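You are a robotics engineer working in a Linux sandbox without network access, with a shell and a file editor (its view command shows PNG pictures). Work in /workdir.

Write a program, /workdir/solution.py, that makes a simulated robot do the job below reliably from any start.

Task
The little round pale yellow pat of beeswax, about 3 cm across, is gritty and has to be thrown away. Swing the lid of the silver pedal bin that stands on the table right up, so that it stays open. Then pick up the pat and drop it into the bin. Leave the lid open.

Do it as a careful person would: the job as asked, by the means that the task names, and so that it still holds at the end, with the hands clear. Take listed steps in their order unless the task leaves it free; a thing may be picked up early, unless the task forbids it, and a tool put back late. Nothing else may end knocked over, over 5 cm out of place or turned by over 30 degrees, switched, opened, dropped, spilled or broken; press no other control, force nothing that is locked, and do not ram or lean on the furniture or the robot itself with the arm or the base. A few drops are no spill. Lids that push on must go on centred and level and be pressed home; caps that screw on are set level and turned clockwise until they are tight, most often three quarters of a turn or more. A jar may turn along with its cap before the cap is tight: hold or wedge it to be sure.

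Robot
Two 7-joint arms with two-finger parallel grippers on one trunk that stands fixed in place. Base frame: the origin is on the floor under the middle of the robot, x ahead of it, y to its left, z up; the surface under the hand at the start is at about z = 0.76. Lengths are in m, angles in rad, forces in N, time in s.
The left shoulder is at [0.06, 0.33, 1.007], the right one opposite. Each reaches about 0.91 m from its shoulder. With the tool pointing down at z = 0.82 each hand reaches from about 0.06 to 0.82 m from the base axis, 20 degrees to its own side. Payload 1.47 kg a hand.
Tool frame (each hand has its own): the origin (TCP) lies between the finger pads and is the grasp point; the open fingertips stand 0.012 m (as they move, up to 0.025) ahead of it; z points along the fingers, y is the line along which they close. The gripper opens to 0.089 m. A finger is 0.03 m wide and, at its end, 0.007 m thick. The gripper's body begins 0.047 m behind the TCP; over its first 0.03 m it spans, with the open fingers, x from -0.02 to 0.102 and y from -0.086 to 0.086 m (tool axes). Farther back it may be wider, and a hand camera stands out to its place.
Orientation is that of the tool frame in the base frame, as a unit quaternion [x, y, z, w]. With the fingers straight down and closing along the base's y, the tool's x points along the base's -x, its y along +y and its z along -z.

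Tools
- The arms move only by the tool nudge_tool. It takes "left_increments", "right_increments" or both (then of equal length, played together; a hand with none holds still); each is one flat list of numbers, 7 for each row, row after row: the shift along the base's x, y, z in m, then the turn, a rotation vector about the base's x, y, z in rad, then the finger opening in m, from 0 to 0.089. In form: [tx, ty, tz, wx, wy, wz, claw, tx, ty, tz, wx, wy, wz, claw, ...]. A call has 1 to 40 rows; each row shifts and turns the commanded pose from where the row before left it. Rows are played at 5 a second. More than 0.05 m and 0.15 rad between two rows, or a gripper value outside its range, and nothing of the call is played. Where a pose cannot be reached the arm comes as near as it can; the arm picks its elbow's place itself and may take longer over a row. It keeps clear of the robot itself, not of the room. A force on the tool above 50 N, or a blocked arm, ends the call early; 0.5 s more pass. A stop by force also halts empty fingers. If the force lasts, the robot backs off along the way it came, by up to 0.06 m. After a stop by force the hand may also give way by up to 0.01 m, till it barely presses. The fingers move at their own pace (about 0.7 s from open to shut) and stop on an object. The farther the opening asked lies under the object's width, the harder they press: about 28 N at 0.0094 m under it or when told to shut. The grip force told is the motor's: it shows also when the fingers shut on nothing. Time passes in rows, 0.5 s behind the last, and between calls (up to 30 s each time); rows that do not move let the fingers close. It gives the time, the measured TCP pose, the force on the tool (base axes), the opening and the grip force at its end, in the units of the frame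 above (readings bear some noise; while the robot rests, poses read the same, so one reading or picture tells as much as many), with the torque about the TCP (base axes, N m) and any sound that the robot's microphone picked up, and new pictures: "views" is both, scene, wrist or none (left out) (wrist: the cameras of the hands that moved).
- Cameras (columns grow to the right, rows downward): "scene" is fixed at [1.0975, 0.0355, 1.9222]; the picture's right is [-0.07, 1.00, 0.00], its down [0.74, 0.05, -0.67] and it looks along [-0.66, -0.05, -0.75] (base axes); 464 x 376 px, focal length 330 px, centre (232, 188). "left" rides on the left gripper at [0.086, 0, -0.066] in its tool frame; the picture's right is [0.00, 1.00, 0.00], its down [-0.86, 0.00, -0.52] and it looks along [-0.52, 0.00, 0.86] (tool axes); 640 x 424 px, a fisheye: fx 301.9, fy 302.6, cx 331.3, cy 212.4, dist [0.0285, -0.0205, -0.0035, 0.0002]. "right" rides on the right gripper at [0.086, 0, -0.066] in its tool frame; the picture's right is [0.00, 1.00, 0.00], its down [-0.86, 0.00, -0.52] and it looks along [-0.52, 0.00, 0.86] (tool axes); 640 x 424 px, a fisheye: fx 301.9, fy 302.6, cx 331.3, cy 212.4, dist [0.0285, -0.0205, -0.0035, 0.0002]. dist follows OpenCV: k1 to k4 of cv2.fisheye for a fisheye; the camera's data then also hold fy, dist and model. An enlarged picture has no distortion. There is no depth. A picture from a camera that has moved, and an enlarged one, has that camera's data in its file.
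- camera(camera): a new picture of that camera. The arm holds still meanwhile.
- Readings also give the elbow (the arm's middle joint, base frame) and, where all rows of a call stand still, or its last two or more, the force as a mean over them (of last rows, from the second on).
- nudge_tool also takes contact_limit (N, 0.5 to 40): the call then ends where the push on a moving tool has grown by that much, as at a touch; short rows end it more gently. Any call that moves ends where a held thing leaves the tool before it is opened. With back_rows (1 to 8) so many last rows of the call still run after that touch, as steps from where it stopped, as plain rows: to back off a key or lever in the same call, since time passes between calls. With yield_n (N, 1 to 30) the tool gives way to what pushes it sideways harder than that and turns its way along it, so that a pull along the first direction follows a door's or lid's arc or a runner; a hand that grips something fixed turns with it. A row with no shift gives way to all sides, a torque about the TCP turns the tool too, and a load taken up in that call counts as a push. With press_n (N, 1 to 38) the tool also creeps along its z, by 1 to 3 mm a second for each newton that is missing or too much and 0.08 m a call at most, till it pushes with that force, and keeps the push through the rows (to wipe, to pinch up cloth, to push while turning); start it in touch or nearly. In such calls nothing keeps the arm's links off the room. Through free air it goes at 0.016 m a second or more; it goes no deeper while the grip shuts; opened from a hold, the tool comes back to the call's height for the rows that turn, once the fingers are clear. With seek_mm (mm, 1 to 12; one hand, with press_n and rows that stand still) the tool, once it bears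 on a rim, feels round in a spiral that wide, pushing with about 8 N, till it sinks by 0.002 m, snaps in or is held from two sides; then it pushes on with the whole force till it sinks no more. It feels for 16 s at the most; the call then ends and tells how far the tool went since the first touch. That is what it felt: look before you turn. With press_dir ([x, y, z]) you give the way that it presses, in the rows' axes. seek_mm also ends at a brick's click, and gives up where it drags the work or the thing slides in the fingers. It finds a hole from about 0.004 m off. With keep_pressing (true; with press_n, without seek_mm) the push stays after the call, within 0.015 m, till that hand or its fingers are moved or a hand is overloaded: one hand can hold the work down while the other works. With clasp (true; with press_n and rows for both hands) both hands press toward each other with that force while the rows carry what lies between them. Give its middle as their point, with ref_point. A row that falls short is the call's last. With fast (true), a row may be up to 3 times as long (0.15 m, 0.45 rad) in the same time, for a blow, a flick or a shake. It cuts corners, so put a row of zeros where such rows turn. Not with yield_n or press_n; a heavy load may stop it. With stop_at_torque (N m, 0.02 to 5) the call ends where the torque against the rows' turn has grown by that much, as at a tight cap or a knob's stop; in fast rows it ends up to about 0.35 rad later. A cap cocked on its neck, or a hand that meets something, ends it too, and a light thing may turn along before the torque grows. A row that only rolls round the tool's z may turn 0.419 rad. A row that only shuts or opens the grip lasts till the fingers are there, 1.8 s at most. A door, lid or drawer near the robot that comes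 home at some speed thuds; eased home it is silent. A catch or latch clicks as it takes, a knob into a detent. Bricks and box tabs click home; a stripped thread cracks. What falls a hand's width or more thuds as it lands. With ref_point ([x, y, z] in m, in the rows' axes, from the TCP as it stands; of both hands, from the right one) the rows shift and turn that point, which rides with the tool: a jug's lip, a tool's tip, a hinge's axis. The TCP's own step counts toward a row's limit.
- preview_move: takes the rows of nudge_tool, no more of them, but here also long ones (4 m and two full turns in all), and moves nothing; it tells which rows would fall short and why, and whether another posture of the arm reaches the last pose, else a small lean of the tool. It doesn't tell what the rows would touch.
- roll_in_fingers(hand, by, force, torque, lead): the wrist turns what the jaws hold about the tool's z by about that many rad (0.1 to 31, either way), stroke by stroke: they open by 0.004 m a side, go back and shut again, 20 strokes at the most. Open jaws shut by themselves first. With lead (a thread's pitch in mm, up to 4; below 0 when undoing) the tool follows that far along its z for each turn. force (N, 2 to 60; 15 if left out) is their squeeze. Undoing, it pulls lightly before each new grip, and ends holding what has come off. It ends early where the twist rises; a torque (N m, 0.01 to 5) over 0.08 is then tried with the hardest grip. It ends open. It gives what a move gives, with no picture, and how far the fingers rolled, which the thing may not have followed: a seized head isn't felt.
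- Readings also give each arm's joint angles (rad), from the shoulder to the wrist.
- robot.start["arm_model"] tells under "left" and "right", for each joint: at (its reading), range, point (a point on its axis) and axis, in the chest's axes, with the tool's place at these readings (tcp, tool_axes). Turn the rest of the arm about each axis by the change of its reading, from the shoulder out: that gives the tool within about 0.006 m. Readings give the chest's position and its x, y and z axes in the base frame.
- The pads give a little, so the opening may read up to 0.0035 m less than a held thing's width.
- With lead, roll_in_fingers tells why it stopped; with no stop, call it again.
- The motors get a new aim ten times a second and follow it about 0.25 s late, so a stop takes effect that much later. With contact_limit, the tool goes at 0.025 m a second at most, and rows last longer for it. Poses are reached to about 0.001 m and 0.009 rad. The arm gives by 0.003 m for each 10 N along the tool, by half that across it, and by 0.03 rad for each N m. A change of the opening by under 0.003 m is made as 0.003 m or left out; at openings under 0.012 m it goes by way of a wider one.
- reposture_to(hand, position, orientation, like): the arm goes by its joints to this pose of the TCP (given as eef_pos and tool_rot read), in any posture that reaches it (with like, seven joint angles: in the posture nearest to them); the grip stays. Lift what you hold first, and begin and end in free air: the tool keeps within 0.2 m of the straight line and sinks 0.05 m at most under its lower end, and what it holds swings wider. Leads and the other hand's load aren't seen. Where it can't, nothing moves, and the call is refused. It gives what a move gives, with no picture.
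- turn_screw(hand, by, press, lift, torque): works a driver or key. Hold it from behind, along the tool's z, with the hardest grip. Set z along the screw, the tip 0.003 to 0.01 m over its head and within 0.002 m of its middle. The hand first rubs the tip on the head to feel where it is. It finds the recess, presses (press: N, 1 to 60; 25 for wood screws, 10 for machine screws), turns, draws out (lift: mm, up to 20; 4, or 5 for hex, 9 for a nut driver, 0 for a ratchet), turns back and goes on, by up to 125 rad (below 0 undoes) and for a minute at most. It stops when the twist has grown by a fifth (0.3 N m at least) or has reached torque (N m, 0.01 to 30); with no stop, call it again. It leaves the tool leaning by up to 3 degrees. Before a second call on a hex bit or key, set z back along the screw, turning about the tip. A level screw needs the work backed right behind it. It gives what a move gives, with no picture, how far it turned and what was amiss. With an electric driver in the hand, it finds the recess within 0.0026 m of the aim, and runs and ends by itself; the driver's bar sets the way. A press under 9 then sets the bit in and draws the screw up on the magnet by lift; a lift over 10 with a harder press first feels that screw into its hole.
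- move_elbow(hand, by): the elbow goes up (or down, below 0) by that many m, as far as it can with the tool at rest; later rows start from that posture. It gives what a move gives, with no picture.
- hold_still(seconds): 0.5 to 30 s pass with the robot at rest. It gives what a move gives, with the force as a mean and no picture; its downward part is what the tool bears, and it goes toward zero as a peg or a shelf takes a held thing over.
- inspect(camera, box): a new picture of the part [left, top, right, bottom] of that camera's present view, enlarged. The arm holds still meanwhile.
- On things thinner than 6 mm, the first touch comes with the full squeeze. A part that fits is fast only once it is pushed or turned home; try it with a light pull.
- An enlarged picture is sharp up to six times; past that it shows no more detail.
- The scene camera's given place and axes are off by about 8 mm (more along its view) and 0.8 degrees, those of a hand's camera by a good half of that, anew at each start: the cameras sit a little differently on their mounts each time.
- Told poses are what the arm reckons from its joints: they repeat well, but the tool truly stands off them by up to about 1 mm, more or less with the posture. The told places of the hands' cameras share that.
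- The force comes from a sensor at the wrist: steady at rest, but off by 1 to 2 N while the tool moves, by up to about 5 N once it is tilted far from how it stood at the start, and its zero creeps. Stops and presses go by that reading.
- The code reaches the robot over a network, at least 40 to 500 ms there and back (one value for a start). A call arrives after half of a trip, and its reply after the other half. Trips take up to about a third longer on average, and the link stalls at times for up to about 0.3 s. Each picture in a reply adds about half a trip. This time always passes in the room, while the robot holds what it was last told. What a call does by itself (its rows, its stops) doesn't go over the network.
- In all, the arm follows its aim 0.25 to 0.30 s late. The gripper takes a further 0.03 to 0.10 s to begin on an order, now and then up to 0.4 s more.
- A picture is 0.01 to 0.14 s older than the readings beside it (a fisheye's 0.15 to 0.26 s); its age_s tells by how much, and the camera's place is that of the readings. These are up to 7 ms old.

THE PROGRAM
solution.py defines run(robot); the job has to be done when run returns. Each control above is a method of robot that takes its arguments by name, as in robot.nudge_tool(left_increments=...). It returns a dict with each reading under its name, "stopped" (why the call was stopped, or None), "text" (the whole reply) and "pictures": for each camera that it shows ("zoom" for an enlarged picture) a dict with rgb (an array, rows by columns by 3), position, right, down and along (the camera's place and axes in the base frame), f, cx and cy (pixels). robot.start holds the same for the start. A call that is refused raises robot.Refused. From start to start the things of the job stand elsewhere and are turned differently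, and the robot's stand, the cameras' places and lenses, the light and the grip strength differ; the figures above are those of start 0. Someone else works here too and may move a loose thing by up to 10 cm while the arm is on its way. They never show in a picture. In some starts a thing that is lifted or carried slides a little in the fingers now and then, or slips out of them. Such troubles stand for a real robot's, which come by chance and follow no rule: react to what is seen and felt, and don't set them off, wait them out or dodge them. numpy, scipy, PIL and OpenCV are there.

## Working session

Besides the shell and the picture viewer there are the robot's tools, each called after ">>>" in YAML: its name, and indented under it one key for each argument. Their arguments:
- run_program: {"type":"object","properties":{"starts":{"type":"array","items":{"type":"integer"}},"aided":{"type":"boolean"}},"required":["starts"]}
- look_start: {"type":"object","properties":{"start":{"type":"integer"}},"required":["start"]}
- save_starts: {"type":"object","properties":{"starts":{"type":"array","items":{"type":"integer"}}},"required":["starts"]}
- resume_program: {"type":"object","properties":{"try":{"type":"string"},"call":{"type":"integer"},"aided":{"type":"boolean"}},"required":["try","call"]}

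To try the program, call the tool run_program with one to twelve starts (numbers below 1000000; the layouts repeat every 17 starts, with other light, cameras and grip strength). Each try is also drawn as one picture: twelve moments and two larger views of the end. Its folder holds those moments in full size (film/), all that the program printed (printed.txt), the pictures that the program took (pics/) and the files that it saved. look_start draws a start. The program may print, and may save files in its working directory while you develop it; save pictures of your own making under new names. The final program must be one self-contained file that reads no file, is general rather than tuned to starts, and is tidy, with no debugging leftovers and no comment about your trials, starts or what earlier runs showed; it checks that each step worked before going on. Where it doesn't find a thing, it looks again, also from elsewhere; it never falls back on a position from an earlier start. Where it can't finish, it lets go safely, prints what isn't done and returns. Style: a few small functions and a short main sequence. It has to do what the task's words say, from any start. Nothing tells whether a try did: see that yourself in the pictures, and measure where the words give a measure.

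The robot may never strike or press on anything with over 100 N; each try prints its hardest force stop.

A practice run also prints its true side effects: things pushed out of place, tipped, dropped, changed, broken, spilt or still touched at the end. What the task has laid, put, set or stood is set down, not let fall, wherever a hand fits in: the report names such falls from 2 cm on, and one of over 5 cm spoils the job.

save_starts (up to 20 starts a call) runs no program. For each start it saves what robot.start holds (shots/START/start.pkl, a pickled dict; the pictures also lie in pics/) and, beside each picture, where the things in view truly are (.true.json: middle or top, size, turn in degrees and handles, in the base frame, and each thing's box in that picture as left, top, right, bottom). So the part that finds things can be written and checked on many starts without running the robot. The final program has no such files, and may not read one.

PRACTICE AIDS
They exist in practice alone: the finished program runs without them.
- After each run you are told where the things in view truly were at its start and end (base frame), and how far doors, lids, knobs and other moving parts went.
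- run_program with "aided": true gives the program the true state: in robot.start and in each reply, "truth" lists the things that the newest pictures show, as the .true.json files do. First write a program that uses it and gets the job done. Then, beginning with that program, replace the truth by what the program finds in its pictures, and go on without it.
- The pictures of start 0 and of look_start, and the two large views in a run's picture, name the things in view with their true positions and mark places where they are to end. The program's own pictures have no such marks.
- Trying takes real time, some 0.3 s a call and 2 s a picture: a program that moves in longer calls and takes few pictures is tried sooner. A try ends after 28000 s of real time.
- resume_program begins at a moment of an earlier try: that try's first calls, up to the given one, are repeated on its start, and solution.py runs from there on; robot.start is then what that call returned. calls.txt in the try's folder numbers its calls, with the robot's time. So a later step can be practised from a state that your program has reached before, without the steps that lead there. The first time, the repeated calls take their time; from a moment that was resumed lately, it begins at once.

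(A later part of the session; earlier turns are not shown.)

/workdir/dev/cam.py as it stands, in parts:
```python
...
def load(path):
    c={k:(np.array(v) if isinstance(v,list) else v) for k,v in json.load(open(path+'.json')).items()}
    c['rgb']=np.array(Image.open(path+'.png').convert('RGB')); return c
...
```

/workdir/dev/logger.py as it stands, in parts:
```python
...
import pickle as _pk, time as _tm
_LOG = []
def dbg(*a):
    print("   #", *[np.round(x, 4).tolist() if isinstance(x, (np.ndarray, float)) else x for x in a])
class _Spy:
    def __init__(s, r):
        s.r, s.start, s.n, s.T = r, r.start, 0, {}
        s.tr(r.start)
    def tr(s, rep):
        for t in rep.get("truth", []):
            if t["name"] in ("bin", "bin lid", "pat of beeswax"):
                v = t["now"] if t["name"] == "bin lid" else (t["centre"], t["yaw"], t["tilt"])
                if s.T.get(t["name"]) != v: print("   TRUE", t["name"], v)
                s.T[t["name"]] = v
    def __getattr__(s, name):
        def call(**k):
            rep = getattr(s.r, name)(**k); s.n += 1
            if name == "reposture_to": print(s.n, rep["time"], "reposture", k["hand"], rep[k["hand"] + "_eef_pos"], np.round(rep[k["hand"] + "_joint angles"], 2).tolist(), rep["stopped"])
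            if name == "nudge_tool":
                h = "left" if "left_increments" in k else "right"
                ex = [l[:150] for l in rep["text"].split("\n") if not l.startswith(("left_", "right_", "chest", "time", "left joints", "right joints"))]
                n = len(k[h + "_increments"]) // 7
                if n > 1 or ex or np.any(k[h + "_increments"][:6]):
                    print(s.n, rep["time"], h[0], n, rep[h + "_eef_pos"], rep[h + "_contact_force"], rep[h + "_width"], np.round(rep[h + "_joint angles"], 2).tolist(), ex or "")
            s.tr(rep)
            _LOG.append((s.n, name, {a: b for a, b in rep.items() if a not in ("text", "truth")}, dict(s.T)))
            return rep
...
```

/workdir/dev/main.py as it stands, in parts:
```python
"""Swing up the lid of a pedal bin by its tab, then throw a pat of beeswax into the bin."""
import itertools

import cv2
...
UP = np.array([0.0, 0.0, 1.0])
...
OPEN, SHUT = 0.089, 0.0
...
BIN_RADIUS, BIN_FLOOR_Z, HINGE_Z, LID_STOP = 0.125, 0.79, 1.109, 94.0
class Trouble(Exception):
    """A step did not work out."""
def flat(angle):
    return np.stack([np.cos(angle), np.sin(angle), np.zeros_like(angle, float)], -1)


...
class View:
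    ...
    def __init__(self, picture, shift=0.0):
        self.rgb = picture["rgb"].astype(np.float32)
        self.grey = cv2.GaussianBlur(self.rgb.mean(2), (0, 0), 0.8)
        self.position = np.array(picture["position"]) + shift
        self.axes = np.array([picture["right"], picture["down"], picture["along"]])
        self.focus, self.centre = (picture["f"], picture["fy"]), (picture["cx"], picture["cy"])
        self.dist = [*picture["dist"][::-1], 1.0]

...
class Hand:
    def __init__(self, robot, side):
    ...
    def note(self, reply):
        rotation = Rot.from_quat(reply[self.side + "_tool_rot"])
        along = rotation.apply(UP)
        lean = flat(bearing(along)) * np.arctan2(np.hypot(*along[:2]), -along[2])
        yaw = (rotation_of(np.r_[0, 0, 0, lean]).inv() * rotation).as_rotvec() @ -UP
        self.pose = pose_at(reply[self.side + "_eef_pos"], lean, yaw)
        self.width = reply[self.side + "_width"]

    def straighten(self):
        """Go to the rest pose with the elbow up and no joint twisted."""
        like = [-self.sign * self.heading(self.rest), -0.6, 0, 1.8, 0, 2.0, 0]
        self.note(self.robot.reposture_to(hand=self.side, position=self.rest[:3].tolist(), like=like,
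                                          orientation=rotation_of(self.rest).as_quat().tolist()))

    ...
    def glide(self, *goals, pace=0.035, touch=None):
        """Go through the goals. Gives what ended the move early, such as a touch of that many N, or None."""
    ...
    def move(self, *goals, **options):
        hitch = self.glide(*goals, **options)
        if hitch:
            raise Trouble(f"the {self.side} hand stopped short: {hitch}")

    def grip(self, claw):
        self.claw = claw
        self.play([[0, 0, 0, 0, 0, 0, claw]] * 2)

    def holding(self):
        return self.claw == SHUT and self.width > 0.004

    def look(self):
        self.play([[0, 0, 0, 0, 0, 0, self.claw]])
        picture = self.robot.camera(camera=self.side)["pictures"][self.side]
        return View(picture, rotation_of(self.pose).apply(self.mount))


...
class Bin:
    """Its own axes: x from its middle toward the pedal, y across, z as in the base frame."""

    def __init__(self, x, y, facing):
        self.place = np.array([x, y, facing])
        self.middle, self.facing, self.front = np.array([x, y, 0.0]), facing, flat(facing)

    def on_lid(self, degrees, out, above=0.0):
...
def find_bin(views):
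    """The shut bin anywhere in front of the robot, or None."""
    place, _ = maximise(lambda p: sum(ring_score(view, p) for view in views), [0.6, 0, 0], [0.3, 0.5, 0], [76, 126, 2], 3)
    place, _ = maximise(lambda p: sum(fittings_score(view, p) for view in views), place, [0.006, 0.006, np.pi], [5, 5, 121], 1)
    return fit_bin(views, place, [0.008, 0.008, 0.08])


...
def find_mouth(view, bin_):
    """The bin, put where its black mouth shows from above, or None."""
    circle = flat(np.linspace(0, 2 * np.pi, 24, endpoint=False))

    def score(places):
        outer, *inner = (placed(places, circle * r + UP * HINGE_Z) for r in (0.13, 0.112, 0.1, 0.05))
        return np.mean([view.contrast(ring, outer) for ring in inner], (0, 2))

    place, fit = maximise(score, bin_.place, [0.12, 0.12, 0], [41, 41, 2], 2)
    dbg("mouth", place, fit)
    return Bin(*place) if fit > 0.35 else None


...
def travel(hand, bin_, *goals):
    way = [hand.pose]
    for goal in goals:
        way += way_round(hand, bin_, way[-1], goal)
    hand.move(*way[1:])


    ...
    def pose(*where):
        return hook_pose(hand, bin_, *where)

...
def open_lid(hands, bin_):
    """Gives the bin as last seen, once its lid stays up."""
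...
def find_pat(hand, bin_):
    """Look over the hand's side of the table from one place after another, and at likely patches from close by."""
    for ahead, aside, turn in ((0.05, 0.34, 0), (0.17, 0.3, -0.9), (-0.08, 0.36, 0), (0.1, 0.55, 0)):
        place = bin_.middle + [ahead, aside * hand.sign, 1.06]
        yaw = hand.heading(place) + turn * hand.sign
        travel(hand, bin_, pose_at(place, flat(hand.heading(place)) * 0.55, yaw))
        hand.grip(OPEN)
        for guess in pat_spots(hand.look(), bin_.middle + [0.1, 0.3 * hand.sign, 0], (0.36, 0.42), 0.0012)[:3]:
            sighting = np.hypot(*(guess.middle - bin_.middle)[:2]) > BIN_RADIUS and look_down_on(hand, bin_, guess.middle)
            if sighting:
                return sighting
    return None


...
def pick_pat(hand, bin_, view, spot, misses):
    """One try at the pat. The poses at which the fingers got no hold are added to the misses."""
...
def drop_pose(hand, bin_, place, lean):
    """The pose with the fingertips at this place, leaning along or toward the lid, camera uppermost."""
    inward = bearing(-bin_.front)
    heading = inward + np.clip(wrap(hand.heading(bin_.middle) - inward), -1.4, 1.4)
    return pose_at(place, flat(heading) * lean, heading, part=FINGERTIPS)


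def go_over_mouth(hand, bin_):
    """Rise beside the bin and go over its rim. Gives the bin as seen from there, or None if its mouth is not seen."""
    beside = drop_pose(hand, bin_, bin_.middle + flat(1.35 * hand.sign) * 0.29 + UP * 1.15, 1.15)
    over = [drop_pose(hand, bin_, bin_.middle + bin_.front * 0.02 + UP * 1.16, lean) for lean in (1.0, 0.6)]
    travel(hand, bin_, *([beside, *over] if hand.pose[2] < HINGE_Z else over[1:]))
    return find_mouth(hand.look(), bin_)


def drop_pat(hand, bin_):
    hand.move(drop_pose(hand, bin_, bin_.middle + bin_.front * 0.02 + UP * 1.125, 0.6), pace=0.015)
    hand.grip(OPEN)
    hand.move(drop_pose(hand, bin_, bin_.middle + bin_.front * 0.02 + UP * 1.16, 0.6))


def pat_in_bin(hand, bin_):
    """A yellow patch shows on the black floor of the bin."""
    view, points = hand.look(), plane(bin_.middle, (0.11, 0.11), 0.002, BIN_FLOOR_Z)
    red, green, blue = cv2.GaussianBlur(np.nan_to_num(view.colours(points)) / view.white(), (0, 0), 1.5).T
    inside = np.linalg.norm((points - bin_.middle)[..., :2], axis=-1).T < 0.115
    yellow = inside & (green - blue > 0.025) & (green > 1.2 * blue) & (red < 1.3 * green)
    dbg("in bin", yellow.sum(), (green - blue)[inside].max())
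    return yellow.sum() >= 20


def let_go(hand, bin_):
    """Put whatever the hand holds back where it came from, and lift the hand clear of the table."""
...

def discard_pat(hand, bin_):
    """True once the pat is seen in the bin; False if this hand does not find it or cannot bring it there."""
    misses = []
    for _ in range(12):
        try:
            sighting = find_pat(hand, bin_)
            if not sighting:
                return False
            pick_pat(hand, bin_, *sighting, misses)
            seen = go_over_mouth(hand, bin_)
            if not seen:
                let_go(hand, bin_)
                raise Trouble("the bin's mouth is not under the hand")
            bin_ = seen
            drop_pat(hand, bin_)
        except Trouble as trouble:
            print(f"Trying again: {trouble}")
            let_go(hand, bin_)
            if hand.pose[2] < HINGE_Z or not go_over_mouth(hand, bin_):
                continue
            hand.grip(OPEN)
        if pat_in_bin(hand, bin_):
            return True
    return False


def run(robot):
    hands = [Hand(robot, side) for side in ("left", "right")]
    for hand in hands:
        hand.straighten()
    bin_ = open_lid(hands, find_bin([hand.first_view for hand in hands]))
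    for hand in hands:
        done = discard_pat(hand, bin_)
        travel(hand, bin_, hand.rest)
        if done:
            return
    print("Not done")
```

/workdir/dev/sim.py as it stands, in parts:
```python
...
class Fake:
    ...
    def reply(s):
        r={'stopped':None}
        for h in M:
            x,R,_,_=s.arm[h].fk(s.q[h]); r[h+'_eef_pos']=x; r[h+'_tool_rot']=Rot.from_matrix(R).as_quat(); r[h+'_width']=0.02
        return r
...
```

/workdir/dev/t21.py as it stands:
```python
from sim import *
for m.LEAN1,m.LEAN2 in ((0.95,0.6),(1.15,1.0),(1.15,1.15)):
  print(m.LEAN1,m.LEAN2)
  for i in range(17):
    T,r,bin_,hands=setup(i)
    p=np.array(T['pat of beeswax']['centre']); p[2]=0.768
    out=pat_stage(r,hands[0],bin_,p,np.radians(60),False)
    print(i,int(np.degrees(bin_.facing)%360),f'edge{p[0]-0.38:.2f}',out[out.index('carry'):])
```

View /workdir/pics/a.png

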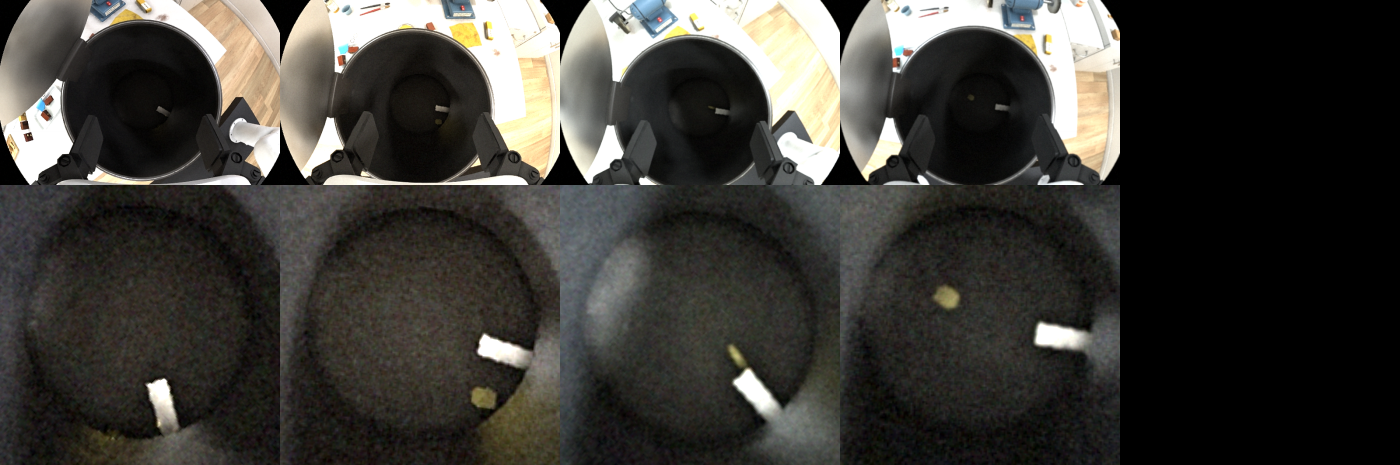

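```bash
cd /workdir && python - <<'EOF'
import pickle,numpy as np
start,LOG=pickle.load(open('runs/010_start1/log.pkl','rb'))
print(start['arm_model']['left']['range'])
for n,name,r,T in LOG:
    if n==40: print({k:(v if k!='pictures' else 0) for k,v in r.items()})
EOF
grep -n "heard" runs/0*/printed.txt | cut -c1-40,150-420 | head -20; sed -n 1,3p runs/010_start1/calls.txt
```

```text
[[-3.05433, 3.05433], [-2.02458, 2.05949], [-3.05433, 3.05433], [-0.05236, 3.15905], [-3.05433, 3.05433], [-1.65806, 3.10669], [-3.05433, 3.05433]]
{'stopped': None, 'time': 95.7, 'left_eef_pos': [0.472, -0.0876, 1.1456], 'left_tool_rot': [0.888, -0.352, 0.274, 0.109], 'left_contact_force': [-0.1, 0.4, 0.0], 'left_mean force': [-0.08, 0.51, -0.12], 'left_torque': [-0.06, -0.03, -0.03], 'left_width': 0.0888, 'left_grip_force': 0.1, 'left_joint angles': [-0.85, -0.574, 1.3, 1.794, 0.806, 0.977, -0.463], 'left_elbow': [0.0009, 0.1861, 1.2611], 'right_eef_pos': [0.2602, -0.4701, 1.2503], 'right_tool_rot': [0.955, -0.297, 0.001, 0.0], 'right_contact_force': [0.3, -0.4, 0.0], 'right_mean force': [0.18, -0.41, 0.04], 'right_torque': [0.06, 0.04, 0.0], 'right_width': 0.0888, 'right_grip_force': 0.1, 'right_joint angles': [-0.653, -0.559, 0.019, 1.698, 0.014, 2.0, -0.028], 'right_elbow': [-0.028, -0.262, 1.283], "left joints allow a turn about the tool's z of": [2.967, -3.665], 'chest position': [-0.0001, -0.0002, 1.007], 'chest axes': [[1.0, 0.0, 0.0], [0.0, 1.0, 0.0], [0.0, 0.0, 1.0]], 'heard': 'thud', 'pictures': 0}
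runs/008_start2/printed.txt:75:61 109.6 , 'stopped in row 5 (left hand): the held thing left the tool; the commanded pose is now the measured one']
runs/008_start2/printed.txt:105:82 140.9 'stopped in row 10 (left hand): the held thing left the tool; the commanded pose is now the measured one']
runs/008_start2/printed.txt:147:111 189.thud']
runs/009_start0/printed.txt:74:65 118.5 , 'stopped in row 5 (left hand): the held thing left the tool; the commanded pose is now the measured one']
runs/009_start0/printed.txt:117:94 166.0thud']
runs/009_start13/printed.txt:89:70 137.6 thud']
runs/009_start3/printed.txt:85:74 126.3 ud']
runs/010_start1/printed.txt:57:40 95.7 ld']
runs/010_start11/printed.txt:55:40 103.5']
runs/010_start12/printed.txt:54:40 94.6 ud']
runs/010_start2/printed.txt:54:40 95.3 lud']
1 4.6 s reposture_to
2 8.5 s reposture_to
3 10.2 s nudge_tool
```

```bash
cd /workdir && python - <<'EOF'
s=open('dev/main.py').read()
s=s.replace('''        self.width = reply[self.side + "_width"]

''','''        self.width, self.heard = reply[self.side + "_width"], reply.get("heard") or ""
        self.twisted = np.abs(reply[self.side + "_joint angles"][:5:2]).max() > 1.2

''')
a=s.index('def drop_pat(hand, bin_):'); b=s.index('def pat_in_bin')
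s=s[:a]+'''def drop_pat(hand, bin_):
    """Open the fingers in the bin's mouth. True if they held the pat till then and it is heard to land."""
    low, high = (drop_pose(hand, bin_, bin_.middle + bin_.front * 0.02 + UP * z, 0.6) for z in (1.125, 1.16))
    hand.move(low, pace=0.015)
    held = hand.holding()
    hand.grip(OPEN)
    landed = held and "thud" in hand.heard
    hand.move(high)
    return landed


'''+s[b:]
s=s.replace('''    for ahead, aside, turn in ((0.05, 0.34, 0)''','''    if hand.twisted:
        travel(hand, bin_, hand.rest)
        hand.straighten()
    for ahead, aside, turn in ((0.05, 0.34, 0)''')
a=s.index('def discard_pat')
s=s[:a]+'''def discard_pat(hand, bin_):
    """True once the pat is in the bin; False if this hand does not find it or cannot bring it there."""
    misses = []
    for _ in range(12):
        try:
            sighting = find_pat(hand, bin_)
            if not sighting:
                return False
            pick_pat(hand, bin_, *sighting, misses)
            go_over_mouth(hand, bin_)
            if drop_pat(hand, bin_) or pat_in_bin(hand, bin_):
                return True
        except Trouble as trouble:
            print(f"Trying again: {trouble}")
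            let_go(hand, bin_)
            if hand.pose[2] > HINGE_Z:
                hand.grip(OPEN)
                go_over_mouth(hand, bin_)
                if pat_in_bin(hand, bin_):
                    return True
    return False


def give_up(robot, hands, bin_):
    for hand in hands:
        with contextlib.suppress(Trouble, robot.Refused):
            let_go(hand, bin_)
            hand.glide(hand.rest, touch=5)


def run(robot):
    hands = [Hand(robot, side) for side in ("left", "right")]
    bin_, left_to_do = None, "the lid is not up and the pat is not in the bin"
    try:
        for hand in hands:
            hand.straighten()
        bin_ = open_lid(hands, find_bin([hand.first_view for hand in hands]))
        left_to_do = "the pat is not in the bin"
        for hand in hands:
            done = discard_pat(hand, bin_)
            left_to_do = "the hand is not clear of the bin" if done else left_to_do
            travel(hand, bin_, hand.rest)
            if done:
                print("Done: the lid is up and the pat is in the bin.")
                return
        raise Trouble("neither hand could find it or bring it there")
    except (Trouble, robot.Refused) as trouble:
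        give_up(robot, hands, bin_)
        print(f"Not done: {left_to_do} ({trouble}).")
'''
s=s.replace("import itertools\n","import contextlib\nimport itertools\n")
s=s.replace('''    """Rise beside the bin and go over its rim. Gives the bin as seen from there, or None if its mouth is not seen."""''','''    """Rise beside the bin, go over its rim and see where its mouth is."""''')
s=s.replace('''    return find_mouth(hand.look(), bin_)
''','''    if not find_mouth(hand.look(), bin_):
        raise Trouble("the bin's open mouth is not under the hand")
''')
s=s.replace('''    """The bin, put where its black mouth shows from above, or None."""''','''    """True if the bin's black mouth shows from above; the bin is then taken to stand there."""''')
s=s.replace('''    return Bin(*place) if fit > 0.35 else None
''','''    if fit > 0.35:
        bin_.put(*place)
    return fit > 0.35
''')
s=s.replace('''    def __init__(self, x, y, facing):
        self.place = np.array([x, y, facing])
        self.middle, self.facing, self.front = np.array([x, y, 0.0]), facing, flat(facing)
''','''    def __init__(self, *place):
        self.put(*place)

    def put(self, x, y, facing):
        self.place, self.middle, self.front = np.array([x, y, facing]), np.array([x, y, 0.0]), flat(facing)
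''')
open('dev/main.py','w').write(s)
s=open('dev/logger.py').read()
s=s.replace("_LOG = []\n","_LOG = []\n_out = open('log.txt', 'w'); _print = print\ndef _p(*a): _print(*a, file=_out, flush=True)\ndef print(*a): _p(*a); _print(*a)\n")
s=s.replace('    print("   #"','    _p("   #"').replace('print("   TRUE"','_p("   TRUE"').replace(': print(s.n',': _p(s.n').replace('                    print(s.n','                    _p(s.n')
open('dev/logger.py','w').write(s)
EOF
grep -n "facing" dev/main.py | head -20; cat dev/logger.py | head -12; cat dev/main.py dev/logger.py > solution.py; python -c "import ast;ast.parse(open('solution.py').read())"; sed -i 's/bin_.facing/bin_.place[2]/g' dev/sim.py dev/t21.py; sed -i "s/r\[h+'_width'\]=0.02/r[h+'_width']=0.02; r[h+'_joint angles']=s.q[h]/" dev/sim.py
```

```text
213:    def put(self, x, y, facing):
214:        self.place, self.middle, self.front = np.array([x, y, facing]), np.array([x, y, 0.0]), flat(facing)
224:    """Points in the bin's axes, put into the base frame for each (x, y, facing)."""
225:    x, y, facing = places.T[:, :, None]
226:    cos, sin = np.cos(facing), np.sin(facing)
251:    """The shut bin within that span of a guess at its x, y and facing, or None."""


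# ---- practice-only logging
import pickle as _pk, time as _tm
_LOG = []
_out = open('log.txt', 'w'); _print = print
def _p(*a): _print(*a, file=_out, flush=True)
def print(*a): _p(*a); _print(*a)
def dbg(*a):
    _p("   #", *[np.round(x, 4).tolist() if isinstance(x, (np.ndarray, float)) else x for x in a])
class _Spy:
    def __init__(s, r):
```

>>> run_program:
  starts: [4,5,6,7,8,9,10,14,15,16]
  aided: true

```text
start 4: the program ran to its end; ended at 102 s after 42 calls; force stops 0; side effects: none; picture: runs/011_start4/film.png
truly, at the start (base frame, m): bin lid middle [0.535, -0.164, 1.123], turned to -0.0 degrees (shut 0.0, open 94.0); pat of beeswax middle [0.719, 0.123, 0.769], turned -125.0 degrees; bin middle [0.536, -0.164, 0.932], turned -82.0 degrees
truly, at the end (base frame, m): bin lid middle [0.683, -0.144, 1.234], turned to 94.0 degrees (shut 0.0, open 94.0); pat of beeswax middle [0.514, -0.154, 0.788], turned 128.0 degrees; bin middle [0.536, -0.164, 0.932], turned -82.0 degrees
truly, parts that move: bin lid turns from 0 (shut) to 94 (open) degrees: -0 at the start, -0 to 94 on the way, 94 at the end; bin pedal turns from 0 (shut) to 6 (open) degrees: -0 at the start, -0 to -0 on the way, -0 at the end; head of the work lamp turns from -30 (shut) to 20 (open) degrees: 0 at the start, 0 to 0 on the way, 0 at the end; left eye shield of the buffer turns from 0 (shut) to 95 (open) degrees: -0 at the start, -0 to -0 on the way, -0 at the end
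Done: the lid is up and the pat is in the bin.

start 5: the program ran to its end; ended at 109 s after 42 calls; force stops 0; side effects: none; picture: runs/011_start5/film.png
truly, at the start (base frame, m): bin lid middle [0.496, -0.09, 1.123], turned to -0.0 degrees (shut 0.0, open 94.0); pat of beeswax middle [0.719, 0.323, 0.769], turned -125.0 degrees; bin middle [0.496, -0.091, 0.932], turned -167.0 degrees
truly, at the end (base frame, m): bin lid middle [0.529, -0.236, 1.234], turned to 94.0 degrees (shut 0.0, open 94.0); pat of beeswax middle [0.504, -0.072, 0.788], turned 142.0 degrees; bin middle [0.496, -0.091, 0.932], turned -167.0 degrees
truly, parts that move: bin lid turns from 0 (shut) to 94 (open) degrees: -0 at the start, -0 to 94 on the way, 94 at the end; bin pedal turns from 0 (shut) to 6 (open) degrees: -0 at the start, -0 to -0 on the way, -0 at the end; left eye shield of the buffer turns from 0 (shut) to 95 (open) degrees: -0 at the start, -0 to -0 on the way, -0 at the end
Done: the lid is up and the pat is in the bin.

start 6: the program crashed; ended at 147 s after 77 calls; force stops 0; side effects: wax pat on the floor; picture: runs/011_start6/film.png
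truly, at the start (base frame, m): bin lid middle [0.538, -0.154, 1.123], turned to -0.0 degrees (shut 0.0, open 94.0); pat of beeswax middle [0.769, 0.173, 0.769], turned -125.0 degrees; bin middle [0.539, -0.154, 0.932], turned -108.0 degrees
truly, at the end (base frame, m): bin lid middle [0.68, -0.199, 1.234], turned to 94.0 degrees (shut 0.0, open 94.0); bin middle [0.539, -0.154, 0.932], turned -108.0 degrees
truly, parts that move: bin lid turns from 0 (shut) to 94 (open) degrees: -0 at the start, -0 to 94 on the way, 94 at the end; bin pedal turns from 0 (shut) to 6 (open) degrees: -0 at the start, -0 to -0 on the way, -0 at the end; head of the work lamp turns from -30 (shut) to 20 (open) degrees: 0 at the start, 0 to 0 on the way, 0 at the end; left eye shield of the buffer turns from 0 (shut) to 95 (open) degrees: -0 at the start, -0 to -0 on the way, -0 at the end; right eye shield of the buffer turns from 0 (shut) to 95 (open) degrees: -0 at the start, -0 to -0 on the way, -0 at the end; wheels of the buffer turns from 0 (shut) to 360 (open) degrees: 0 at the start, 0 to 0 on the way, 0 at the end; switch of the buffer turns from -12 (shut) to 12 (open) degrees: -12 at the start, -12 to -12 on the way, -12 at the end
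Trying again: the left hand stopped short: stopped in row 24 (left hand): the held thing left the tool; the commanded pose is now the measured one
Traceback (most recent call last):
  File "solution.py", line 682, in run
    raise Trouble("neither hand could find it or bring it there")
<run_path>.Trouble: neither hand could find it or bring it there

During handling of the above exception, another exception occurred:

Traceback (most recent call last):
  File "solution.py", line 722, in run
    try: _run(_Spy(robot))
         ~~~~^^^^^^^^^^^^^
  File "solution.py", line 683, in run
    except (Trouble, robot.Refused) as trouble:
TypeError: catching classes that do not inherit from BaseException is not allowed

start 7: the program ran to its end; ended at 97 s after 42 calls; force stops 0; side effects: none; picture: runs/011_start7/film.png
truly, at the start (base frame, m): bin lid middle [0.474, -0.129, 1.123], turned to -0.0 degrees (shut 0.0, open 94.0); pat of beeswax middle [0.719, 0.323, 0.769], turned -125.0 degrees; bin middle [0.474, -0.13, 0.932], turned -155.0 degrees
truly, at the end (base frame, m): bin lid middle [0.536, -0.264, 1.234], turned to 94.0 degrees (shut 0.0, open 94.0); pat of beeswax middle [0.519, -0.157, 0.788], turned -40.0 degrees; bin middle [0.474, -0.13, 0.932], turned -155.0 degrees
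truly, parts that move: bin lid turns from 0 (shut) to 94 (open) degrees: -0 at the start, -0 to 94 on the way, 94 at the end; bin pedal turns from 0 (shut) to 6 (open) degrees: -0 at the start, -0 to -0 on the way, -0 at the end; left eye shield of the buffer turns from 0 (shut) to 95 (open) degrees: -0 at the start, -0 to -0 on the way, -0 at the end
Done: the lid is up and the pat is in the bin.

start 8: the program ran to its end; ended at 96 s after 42 calls; force stops 0; side effects: none; picture: runs/011_start8/film.png
truly, at the start (base frame, m): bin lid middle [0.492, -0.108, 1.123], turned to -0.0 degrees (shut 0.0, open 94.0); pat of beeswax middle [0.719, 0.223, 0.769], turned -125.0 degrees; bin middle [0.493, -0.109, 0.932], turned -133.0 degrees
truly, at the end (base frame, m): bin lid middle [0.601, -0.21, 1.234], turned to 94.0 degrees (shut 0.0, open 94.0); pat of beeswax middle [0.412, -0.059, 0.797], turned -35.0 degrees; bin middle [0.493, -0.109, 0.932], turned -133.0 degrees
truly, parts that move: bin lid turns from 0 (shut) to 94 (open) degrees: -0 at the start, -0 to 94 on the way, 94 at the end; bin pedal turns from 0 (shut) to 6 (open) degrees: -0 at the start, -0 to -0 on the way, -0 at the end
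Done: the lid is up and the pat is in the bin.

start 9: the program ran to its end; ended at 103 s after 42 calls; force stops 0; side effects: none; picture: runs/011_start9/film.png
truly, at the start (base frame, m): bin lid middle [0.517, -0.055, 1.123], turned to -0.0 degrees (shut 0.0, open 94.0); pat of beeswax middle [0.719, 0.223, 0.769], turned -125.0 degrees; bin middle [0.517, -0.054, 0.932], turned -12.0 degrees
truly, at the end (base frame, m): bin lid middle [0.547, 0.091, 1.234], turned to 94.0 degrees (shut 0.0, open 94.0); pat of beeswax middle [0.508, -0.073, 0.788], turned 176.0 degrees; bin middle [0.517, -0.054, 0.932], turned -12.0 degrees
truly, parts that move: bin lid turns from 0 (shut) to 94 (open) degrees: -0 at the start, -0 to 94 on the way, 94 at the end; bin pedal turns from 0 (shut) to 6 (open) degrees: -0 at the start, -0 to -0 on the way, -0 at the end; left eye shield of the buffer turns from 0 (shut) to 95 (open) degrees: -0 at the start, -0 to -0 on the way, -0 at the end
Done: the lid is up and the pat is in the bin.

start 10: the program ran to its end; ended at 104 s after 42 calls; force stops 0; side effects: none; picture: runs/011_start10/film.png
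truly, at the start (base frame, m): bin lid middle [0.495, -0.118, 1.123], turned to -0.0 degrees (shut 0.0, open 94.0); pat of beeswax middle [0.719, 0.323, 0.769], turned -125.0 degrees; bin middle [0.496, -0.117, 0.932], turned -35.0 degrees; bin pedal middle [0.411, -0.24, 0.799], turned to -0.0 degrees (shut 0.0, open 6.0)
truly, at the end (base frame, m): bin lid middle [0.581, 0.005, 1.234], turned to 94.0 degrees (shut 0.0, open 94.0); pat of beeswax middle [0.489, -0.08, 0.794], turned 81.0 degrees; bin middle [0.496, -0.116, 0.932], turned -35.0 degrees
truly, parts that move: bin lid turns from 0 (shut) to 94 (open) degrees: -0 at the start, -0 to 94 on the way, 94 at the end; bin pedal turns from 0 (shut) to 6 (open) degrees: -0 at the start, -0 to -0 on the way, -0 at the end; left eye shield of the buffer turns from 0 (shut) to 95 (open) degrees: -0 at the start, -0 to -0 on the way, -0 at the end
Done: the lid is up and the pat is in the bin.

start 14: the program ran to its end; ended at 98 s after 42 calls; force stops 0; side effects: none; picture: runs/011_start14/film.png
truly, at the start (base frame, m): bin lid middle [0.491, -0.065, 1.123], turned to -0.0 degrees (shut 0.0, open 94.0); pat of beeswax middle [0.719, 0.223, 0.769], turned -125.0 degrees; bin middle [0.491, -0.064, 0.932], turned -16.0 degrees
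truly, at the end (base frame, m): bin lid middle [0.532, 0.078, 1.234], turned to 94.0 degrees (shut 0.0, open 94.0); pat of beeswax middle [0.482, -0.082, 0.788], turned 178.0 degrees; bin middle [0.491, -0.064, 0.932], turned -16.0 degrees
truly, parts that move: bin lid turns from 0 (shut) to 94 (open) degrees: -0 at the start, -0 to 94 on the way, 94 at the end; bin pedal turns from 0 (shut) to 6 (open) degrees: -0 at the start, -0 to -0 on the way, -0 at the end
Done: the lid is up and the pat is in the bin.

start 15: the program ran to its end; ended at 205 s after 80 calls; force stops 0; side effects: none; picture: runs/011_start15/film.png
truly, at the start (base frame, m): bin lid middle [0.55, -0.062, 1.123], turned to -0.0 degrees (shut 0.0, open 94.0); pat of beeswax middle [0.769, 0.273, 0.769], turned -125.0 degrees; bin middle [0.551, -0.062, 0.932], turned -92.0 degrees
truly, at the end (base frame, m): bin lid middle [0.708, -0.065, 1.234], turned to 94.0 degrees (shut 0.0, open 94.0); pat of beeswax middle [0.54, -0.054, 0.788], turned 141.0 degrees; bin middle [0.56, -0.061, 0.932], turned -91.0 degrees
truly, parts that move: bin lid turns from 0 (shut) to 94 (open) degrees: -0 at the start, -0 to 94 on the way, 94 at the end; bin pedal turns from 0 (shut) to 6 (open) degrees: -0 at the start, -0 to -0 on the way, -0 at the end
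Done: the lid is up and the pat is in the bin.

start 16: the program ran to its end; ended at 187 s after 92 calls; force stops 0; side effects: none; picture: runs/011_start16/film.png
truly, at the start (base frame, m): bin lid middle [0.521, -0.075, 1.123], turned to -0.0 degrees (shut 0.0, open 94.0); pat of beeswax middle [0.769, 0.173, 0.769], turned -125.0 degrees; bin middle [0.522, -0.075, 0.932], turned -110.0 degrees
truly, at the end (base frame, m): bin lid middle [0.661, -0.127, 1.234], turned to 94.0 degrees (shut 0.0, open 94.0); pat of beeswax middle [0.445, -0.007, 0.798], turned -46.0 degrees; bin middle [0.522, -0.075, 0.932], turned -110.0 degrees
truly, parts that move: bin lid turns from 0 (shut) to 94 (open) degrees: -0 at the start, -0 to 94 on the way, 94 at the end; bin pedal turns from 0 (shut) to 6 (open) degrees: -0 at the start, -0 to -0 on the way, -0 at the end; left eye shield of the buffer turns from 0 (shut) to 95 (open) degrees: -0 at the start, -0 to -0 on the way, -0 at the end
Trying again: the left hand stopped short: stopped in row 28 (left hand): the held thing left the tool; the commanded pose is now the measured one
Trying again: the left hand stopped short: stopped in row 26 (left hand): the held thing left the tool; the commanded pose is now the measured one
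Done: the lid is up and the pat is in the bin.
```

```bash
cd /workdir && sed -i 's/s.r, s.start, s.n, s.T = r, r.start, 0, {}/s.r, s.start, s.n, s.T, s.Refused = r, r.start, 0, {}, r.Refused/' dev/logger.py && grep -n -B12 -A14 "held thing" runs/011_start6/log.txt | cut -c1-260 | head -50; echo; grep -B5 -A8 "held thing left the tool; the commanded pose is now the measured one'" runs/011_start16/log.txt | cut -c1-220
```

```text
35-29 70.7 l 3 [0.7722, 0.1808, 0.8051] [-0.2, -0.4, -0.3] 0.0296 [0.15, 1.21, 0.18, 0.62, -0.17, 1.28, 1.24] 
36-30 73.4 l 13 [0.7717, 0.1792, 0.7899] [-0.1, -0.5, 0.5] 0.0296 [0.15, 1.22, 0.17, 0.65, -0.17, 1.24, 1.23] ["stopped in row 11 (left hand): the force on the tool changed by as much as was asked; the commanded pose now lies on the row's line, as far along as
37-   # height -0.0031
38-31 74.6 l 2 [0.7717, 0.1793, 0.79] [0.1, -0.2, 0.3] 0.0204 [0.15, 1.22, 0.17, 0.65, -0.17, 1.24, 1.23] 
39-   TRUE pat of beeswax ([0.769, 0.174, 0.769], -125.0, 0)
40-32 76.8 l 7 [0.7714, 0.1802, 0.8722] [-0.4, -0.1, -0.3] 0.0204 [0.14, 1.04, 0.17, 0.75, -0.16, 1.27, 1.24] 
41-   TRUE pat of beeswax ([0.77, 0.176, 0.851], -116.0, 3)
42-   TRUE pat of beeswax ([0.77, 0.175, 0.851], -116.0, 3)
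43-   # holds 0.0204 0.4231
44-   # way [[0.71, 0.17, 0.97], [0.65, 0.16, 1.06], [0.59, 0.15, 1.16]] 0.144
45-   # way [[0.56, 0.05, 1.16], [0.54, -0.04, 1.17], [0.51, -0.13, 1.17]] 0.037
46-   # way [[0.51, -0.13, 1.18], [0.51, -0.14, 1.18], [0.51, -0.14, 1.18]] 0.042
47:35 83.2 l 32 [0.5926, 0.1479, 1.1549] [-0.4, -0.7, 0.3] 0.0 [-0.6, -0.33, 0.7, 2.15, 1.48, 0.73, -1.53] ['heard: thud', 'stopped in row 24 (left hand): the held thing left the tool; the commanded pose is now the measured one']
48-   TRUE pat of beeswax ([0.412, 0.083, 0.771], 115.0, 66)
49:Trying again: the left hand stopped short: stopped in row 24 (left hand): the held thing left the tool; the commanded pose is now the measured one
50-36 84.8 l 2 [0.5924, 0.1474, 1.1551] [-0.3, -0.6, 0.1] 0.0888 [-0.6, -0.33, 0.7, 2.15, 1.48, 0.73, -1.53] ['heard: thud']
51-   TRUE pat of beeswax ([0.406, -0.049, 0.004], -99.0, 180)
52-   # way [[0.57, 0.05, 1.16], [0.54, -0.04, 1.17], [0.51, -0.14, 1.18]] 0.038
53-37 87.4 l 9 [0.5133, -0.1372, 1.1802] [-0.4, -0.7, 0.1] 0.0888 [-1.3, -0.52, 1.72, 1.43, 0.71, 1.05, -0.36] 
54-   # mouth [0.5479, -0.1561, 2.8317] 0.77309775
55-   # in bin 0 0.016927376
56-   # way [[0.43, 0.07, 1.2], [0.34, 0.27, 1.23], [0.26, 0.47, 1.25]] 0.047
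57-42 94.3 l 21 [0.2587, 0.4705, 1.249] [-0.4, -0.2, 0.2] 0.0888 [-0.9, -0.57, 0.14, 1.7, 0.09, 2.01, -0.15] 
58-43 95.5 reposture left [0.2602, 0.4702, 1.2503] [-0.62, -0.55, 0.0, 1.69, 0.0, 2.01, -0.02] None
59-   # way [[0.37, 0.37, 1.19], [0.49, 0.28, 1.12], [0.6, 0.18, 1.06]] 0.146
60-44 99.9 l 15 [0.5971, 0.184, 1.0601] [-0.5, -0.6, 0.4] 0.0888 [-0.3, -0.13, 0.55, 2.12, 0.13, 0.59, -0.09] 
61-45 101.7 l 2 [0.5981, 0.1835, 1.0587] [-0.2, -0.5, 0.6] 0.0888 [-0.3, -0.13, 0.55, 2.12, 0.13, 0.58, -0.09] 
62-   # spots [([0.3937, -0.1874], [0.18, 0.13, -0.84, -1.36, 0.77], 6.6)]
63-   # way [[0.64, 0.17, 1.06], [0.68, 0.16, 1.06], [0.72, 0.14, 1.06]] 0.135

   TRUE pat of beeswax ([0.769, 0.173, 0.851], -126.0, 3)
   # holds 0.0204 0.6154
   # way [[0.71, 0.19, 0.97], [0.64, 0.21, 1.06], [0.57, 0.22, 1.16]] 0.12
   # way [[0.55, 0.13, 1.16], [0.52, 0.04, 1.17], [0.49, -0.05, 1.17]] 0.037
   # way [[0.5, -0.05, 1.18], [0.5, -0.06, 1.18], [0.5, -0.06, 1.18]] 0.042
35 85.6 l 32 [0.5448, 0.1157, 1.1656] [0.3, 0.0, -1.8] 0.0 [-0.49, -0.52, 0.69, 2.26, 1.44, 0.66, -1.35] ['heard: thud', 'stopped in row 28 (left hand): the held thing left the tool; the commanded pose is now the measure
   TRUE pat of beeswax ([0.687, 0.059, 0.765], -136.0, 0)
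Trying again: the left hand stopped short: stopped in row 28 (left hand): the held thing left the tool; the commanded pose is now the measured one
36 87.3 l 2 [0.5446, 0.1152, 1.1658] [0.5, -0.1, -1.9] 0.0888 [-0.48, -0.53, 0.69, 2.26, 1.44, 0.66, -1.36] 
   # way [[0.53, 0.06, 1.17], [0.51, 0.0, 1.18], [0.5, -0.06, 1.18]] 0.039
37 89.4 l 6 [0.4989, -0.0568, 1.1813] [0.3, -1.0, -1.2] 0.0888 [-0.92, -0.51, 1.28, 1.7, 0.72, 1.04, -0.42] 
   # mouth [0.5375, -0.076, 2.7817] 0.77029186
   # in bin 0 0.015321553
   # way [[0.42, 0.12, 1.2], [0.34, 0.29, 1.23], [0.26, 0.47, 1.25]] 0.048
--
   TRUE pat of beeswax ([0.687, 0.059, 0.848], -133.0, 3)
   # holds 0.02 0.5
   # way [[0.66, 0.12, 0.97], [0.62, 0.17, 1.06], [0.58, 0.22, 1.16]] 0.045
   # way [[0.56, 0.13, 1.16], [0.53, 0.04, 1.17], [0.5, -0.06, 1.17]] 0.037
   # way [[0.5, -0.06, 1.18], [0.51, -0.06, 1.18], [0.51, -0.06, 1.18]] 0.042
61 133.8 l 32 [0.5735, 0.1908, 1.1619] [0.3, -0.4, -1.4] 0.0 [-0.1, -0.36, 0.22, 2.25, 1.35, 0.6, -1.51] ['heard: thud', 'stopped in row 26 (left hand): the held thing left the tool; the commanded pose is now the measure
   TRUE pat of beeswax ([0.602, 0.207, 0.773], -126.0, 89)
Trying again: the left hand stopped short: stopped in row 26 (left hand): the held thing left the tool; the commanded pose is now the measured one
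62 135.8 l 2 [0.5737, 0.191, 1.162] [0.3, -0.3, -1.3] 0.0888 [-0.1, -0.36, 0.22, 2.25, 1.35, 0.6, -1.51] 
   # way [[0.55, 0.11, 1.17], [0.53, 0.02, 1.17], [0.51, -0.06, 1.18]] 0.04
63 138.3 l 9 [0.5084, -0.0598, 1.1812] [0.2, -0.5, -0.9] 0.0888 [-0.44, -0.08, 1.11, 1.71, 0.09, 0.87, -0.04] 
   # mouth [0.5165, -0.07, 2.7817] 0.66977763
   # in bin 0 0.014964297
   # way [[0.53, 0.14, 1.14], [0.55, 0.2, 1.1], [0.57, 0.27, 1.06]] 0.024
```

```bash
cd /workdir && cut -c1-250 runs/011_start15/log.txt | head -75
```

```text
   TRUE bin lid -0.0
   TRUE pat of beeswax ([0.769, 0.273, 0.769], -125.0, 0)
   TRUE bin ([0.551, -0.062, 0.932], -92.0, 0)
1 3.9 reposture left [0.2606, 0.4704, 1.25] [-0.61, -0.56, 0.0, 1.7, 0.0, 2.0, -0.01] None
2 7.9 reposture right [0.2602, -0.4692, 1.2497] [-0.62, -0.56, 0.0, 1.7, 0.0, 2.0, -0.02] None
   # bin [0.551, -0.0616, -3.1687] 1.9838811 [(np.float32(0.51), np.float32(0.45)), (np.float32(0.43), np.float32(0.6))]
3 9.7 r 2 [0.2602, -0.4692, 1.2498] [-0.2, 0.0, 0.1] 0.0888 [-0.62, -0.56, 0.0, 1.7, 0.0, 2.0, -0.02] 
4 13.7 r 16 [0.3382, -0.0654, 1.191] [1.3, -3.9, 1.9] 0.0888 [-0.29, -1.36, 0.7, 2.45, 0.84, 0.94, -0.14] 
   # bin [0.5568, -0.0596, -3.158] 1.3607326 [(np.float32(0.3), np.float32(0.76))]
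7 17.1 r 2 [0.3386, -0.0652, 1.1904] [1.1, -3.9, 1.7] 0.0 [-0.29, -1.35, 0.7, 2.45, 0.84, 0.94, -0.14] 
8 18.3 r 2 [0.3532, -0.0653, 1.1413] [0.8, -3.9, 1.3] 0.0 [-0.26, -1.37, 0.8, 2.58, 0.96, 0.82, -0.19] 
9 22.6 r 10 [0.3969, -0.0654, 1.0861] [1.0, -3.9, 1.7] 0.0 [-0.31, -1.23, 0.98, 2.63, 1.16, 0.59, -0.32] 
10 27.4 r 32 [0.4233, -0.0659, 1.1697] [0.9, -4.3, 0.6] 0.0 [-0.44, -1.13, 0.83, 2.42, 1.0, 0.72, -0.33] ["stopped in row 11 (right hand): the force on the tool changed by as much as was asked; the commanded pose now lies on the row's line, as far al
   TRUE bin lid 16.7
   TRUE bin ([0.555, -0.062, 0.932], -91.0, 0)
11 29.2 r 5 [0.3636, -0.0656, 1.1699] [1.1, -3.9, 1.7] 0.0 [-0.32, -1.32, 0.76, 2.5, 0.94, 0.85, -0.22] ['heard: thud']
   TRUE bin lid -0.0
12 33.6 r 18 [0.259, -0.4692, 1.2507] [-0.8, -0.1, 0.1] 0.0 [-0.67, -0.56, 0.03, 1.7, 0.02, 2.01, -0.04] 
13 35.4 r 2 [0.2596, -0.469, 1.2506] [-0.1, 0.0, 0.0] 0.0888 [-0.67, -0.56, 0.03, 1.7, 0.02, 2.01, -0.04] 
14 40.5 l 21 [0.3006, 0.3797, 1.2503] [0.0, 0.0, 0.2] 0.0888 [-1.36, -0.74, 0.48, 1.66, 0.37, 2.13, 2.2] 
15 45.5 r 21 [0.3, -0.3808, 1.2502] [-0.1, -0.1, 0.0] 0.0888 [-1.42, -0.76, 0.49, 1.66, 0.39, 2.14, 2.16] 
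   # bin [0.5553, -0.0607, -3.1387] 1.8184886 [(np.float32(0.43), np.float32(0.31)), (np.float32(0.49), np.float32(0.59))]
20 53.7 l 20 [0.2603, 0.4701, 1.2501] [0.2, 0.3, 0.0] 0.0888 [-0.58, -0.55, -0.01, 1.69, -0.01, 2.01, 0.0] 
21 58.7 r 21 [0.2602, -0.469, 1.2501] [-0.1, 0.2, 0.0] 0.0888 [-0.65, -0.56, 0.02, 1.7, 0.01, 2.0, -0.02] 
22 59.9 r 2 [0.2601, -0.4689, 1.2501] [-0.2, 0.1, 0.0] 0.0888 [-0.65, -0.56, 0.02, 1.7, 0.01, 2.0, -0.02] 
23 63.9 r 16 [0.3423, -0.0705, 1.1909] [1.3, -3.7, 1.3] 0.0888 [-0.32, -1.36, 0.68, 2.46, 0.89, 0.95, -0.21] 
   # bin [0.5598, -0.0594, -3.158] 1.3561764 [(np.float32(0.29), np.float32(0.77))]
26 67.3 r 2 [0.3425, -0.071, 1.1911] [1.2, -3.8, 1.8] 0.0 [-0.32, -1.36, 0.68, 2.46, 0.89, 0.95, -0.22] 
27 68.6 r 2 [0.358, -0.0644, 1.1407] [1.2, -3.9, 1.8] 0.0 [-0.3, -1.38, 0.81, 2.57, 1.0, 0.83, -0.23] 
28 72.9 r 10 [0.3993, -0.0648, 1.0866] [1.2, -3.6, 1.9] 0.0 [-0.35, -1.26, 0.99, 2.62, 1.2, 0.64, -0.35] 
29 77.6 r 32 [0.4252, -0.0665, 1.169] [0.3, -3.2, 1.1] 0.0 [-0.48, -1.16, 0.85, 2.41, 1.04, 0.75, -0.35] ["stopped in row 11 (right hand): the force on the tool changed by as much as was asked; the commanded pose now lies on the row's line, as far al
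   TRUE bin lid 16.6
   TRUE bin ([0.556, -0.061, 0.932], -92.0, 0)
30 79.5 r 5 [0.3646, -0.0657, 1.1687] [1.2, -3.9, 1.7] 0.0 [-0.36, -1.35, 0.77, 2.49, 0.97, 0.87, -0.24] ['heard: thud']
   TRUE bin lid -0.0
31 83.9 r 18 [0.2602, -0.4697, 1.2513] [-0.1, -0.1, 0.1] 0.0 [-0.7, -0.56, 0.04, 1.69, 0.03, 2.0, -0.05] 
32 85.7 r 2 [0.2605, -0.4694, 1.251] [-0.1, 0.2, 0.1] 0.0888 [-0.7, -0.56, 0.04, 1.7, 0.03, 2.0, -0.05] 
33 90.7 l 21 [0.3001, 0.3796, 1.2502] [0.0, 0.0, 0.0] 0.0888 [-1.33, -0.73, 0.47, 1.66, 0.36, 2.12, 2.23] 
34 95.8 r 21 [0.3007, -0.3791, 1.2507] [-0.3, 0.0, 0.0] 0.0888 [-1.48, -0.78, 0.5, 1.66, 0.42, 2.16, 2.13] 
   # bin [0.5567, -0.0607, -3.1402] 1.758349 [(np.float32(0.4), np.float32(0.29)), (np.float32(0.47), np.float32(0.6))]
39 104.2 l 21 [0.2599, 0.4697, 1.2503] [0.0, 0.4, -0.1] 0.0888 [-0.56, -0.56, -0.03, 1.7, -0.01, 2.0, 0.01] 
40 109.2 r 21 [0.2605, -0.4692, 1.2511] [-0.3, 0.0, -0.3] 0.0888 [-0.7, -0.56, 0.05, 1.7, 0.02, 2.0, -0.05] 
41 110.4 r 2 [0.2609, -0.469, 1.2511] [-0.1, 0.1, -0.1] 0.0888 [-0.7, -0.56, 0.05, 1.7, 0.02, 2.0, -0.04] 
42 114.4 r 16 [0.3436, -0.0688, 1.1903] [1.2, -3.5, 2.0] 0.0888 [-0.36, -1.39, 0.69, 2.45, 0.94, 0.98, -0.24] 
   # bin [0.5619, -0.0591, -3.1594] 1.3747742 [(np.float32(0.3), np.float32(0.77))]
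45 117.8 r 2 [0.3438, -0.0689, 1.1901] [1.3, -3.8, 1.5] 0.0 [-0.36, -1.39, 0.69, 2.46, 0.94, 0.98, -0.24] 
46 119.0 r 2 [0.3596, -0.0645, 1.1411] [1.3, -3.5, 1.9] 0.0 [-0.33, -1.4, 0.81, 2.56, 1.03, 0.87, -0.24] 
47 123.4 r 10 [0.4013, -0.0646, 1.0859] [1.1, -3.6, 1.6] 0.0 [-0.4, -1.31, 1.0, 2.61, 1.25, 0.69, -0.38] 
48 136.2 r 32 [0.5617, -0.068, 1.3179] [1.3, -4.6, 2.1] 0.0 [-0.92, -0.79, 0.98, 1.88, 1.08, 0.63, -0.47] 
   TRUE bin lid 66.4
   TRUE bin ([0.56, -0.061, 0.932], -91.0, 0)
49 140.0 r 8 [0.6356, -0.0683, 1.3352] [1.5, -4.8, 2.3] 0.0 [-1.18, -0.62, 1.26, 1.71, 1.17, 0.39, -0.6] 
   TRUE bin lid 85.2
50 144.9 r 25 [0.672, -0.0699, 1.3352] [0.2, -5.1, 2.9] 0.0 [-1.38, -0.59, 1.44, 1.59, 1.16, 0.38, -0.6] ["stopped in row 21 (right hand): the force on the tool changed by as much as was asked; the commanded pose now lies on the row's line, as far al
   TRUE bin lid 94.0
51 147.1 r 7 [0.5394, -0.0679, 1.3356] [1.4, -4.8, 2.6] 0.0 [-0.8, -0.83, 0.93, 1.97, 1.18, 0.47, -0.55] 
   # lid 95.0 0.8905078
54 153.6 r 21 [0.2611, -0.4707, 1.2505] [-0.1, 0.1, -0.2] 0.0 [-0.75, -0.56, 0.07, 1.7, 0.04, 2.0, -0.08] 
55 155.4 r 2 [0.2614, -0.4703, 1.2502] [-0.3, 0.2, -0.1] 0.0888 [-0.75, -0.56, 0.07, 1.7, 0.04, 2.0, -0.08] 
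   # way [[0.38, 0.41, 1.19], [0.49, 0.34, 1.12], [0.61, 0.28, 1.06]] 0.139
56 160.0 l 15 [0.6127, 0.2808, 1.0597] [-0.2, 0.0, 0.2] 0.0888 [-0.28, -0.13, 0.36, 2.12, 0.08, 0.59, -0.05] 
57 161.2 l 2 [0.6127, 0.2808, 1.0597] [-0.2, -0.3, 0.2] 0.0888 [-0.28, -0.13, 0.36, 2.12, 0.08, 0.59, -0.05] 
   # spots [([0.7704, 0.2731], [0.36, 0.04, 0.05, -0.04, 0.25], 0.9), ([0.796, 0.5908], [0.23, 0.05, -0.35, -1.42, 0.05], 4.1)]
   # way [[0.64, 0.28, 1.0], [0.67, 0.28, 0.94], [0.7, 0.28, 0.87]] 0.138
60 165.1 l 6 [0.7031, 0.2788, 0.8718] [0.0, 0.2, -0.1] 0.0888 [-0.21, 0.54, 0.33, 1.7, -0.26, 0.69, 0.16] 
   # spots [([0.7693, 0.2731], [0.37, 0.05, 0.09, -0.06, 0.28], 1.1)]
   # grasp [0.7733, 0.28, 0.793, 0.0, -0.0, 1.0199] 0.0307
   # way [[0.73, 0.28, 0.87], [0.75, 0.28, 0.87], [0.77, 0.28, 0.87]] 0.158
63 171.1 l 12 [0.7725, 0.2808, 0.8725] [0.0, 0.0, 0.2] 0.0308 [0.03, 1.04, 0.09, 0.72, -0.08, 1.34, 1.12] 
64 173.8 l 3 [0.7729, 0.2797, 0.8283] [0.4, 0.2, -0.1] 0.0308 [0.04, 1.12, 0.08, 0.71, -0.08, 1.31, 1.11] 
   # spots [([0.7686, 0.2738], [0.31, 0.04, 0.11, -0.0, 0.42], 1.0)]
67 177.0 l 3 [0.7723, 0.2807, 0.805] [0.1, 0.2, 0.1] 0.0308 [0.04, 1.16, 0.08, 0.71, -0.08, 1.28, 1.12] 
68 179.9 l 13 [0.773, 0.2807, 0.7896] [-0.3, 0.0, 0.4] 0.0308 [0.04, 1.17, 0.08, 0.73, -0.08, 1.25, 1.12] ["stopped in row 11 (left hand): the force on the tool changed by as much as was asked; the commanded pose now lies on the row's line, as far al
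   # height -0.0034
69 181.3 l 2 [0.7732, 0.2806, 0.7899] [0.1, 0.5, 0.4] 0.0205 [0.04, 1.17, 0.08, 0.73, -0.08, 1.25, 1.11] 
```

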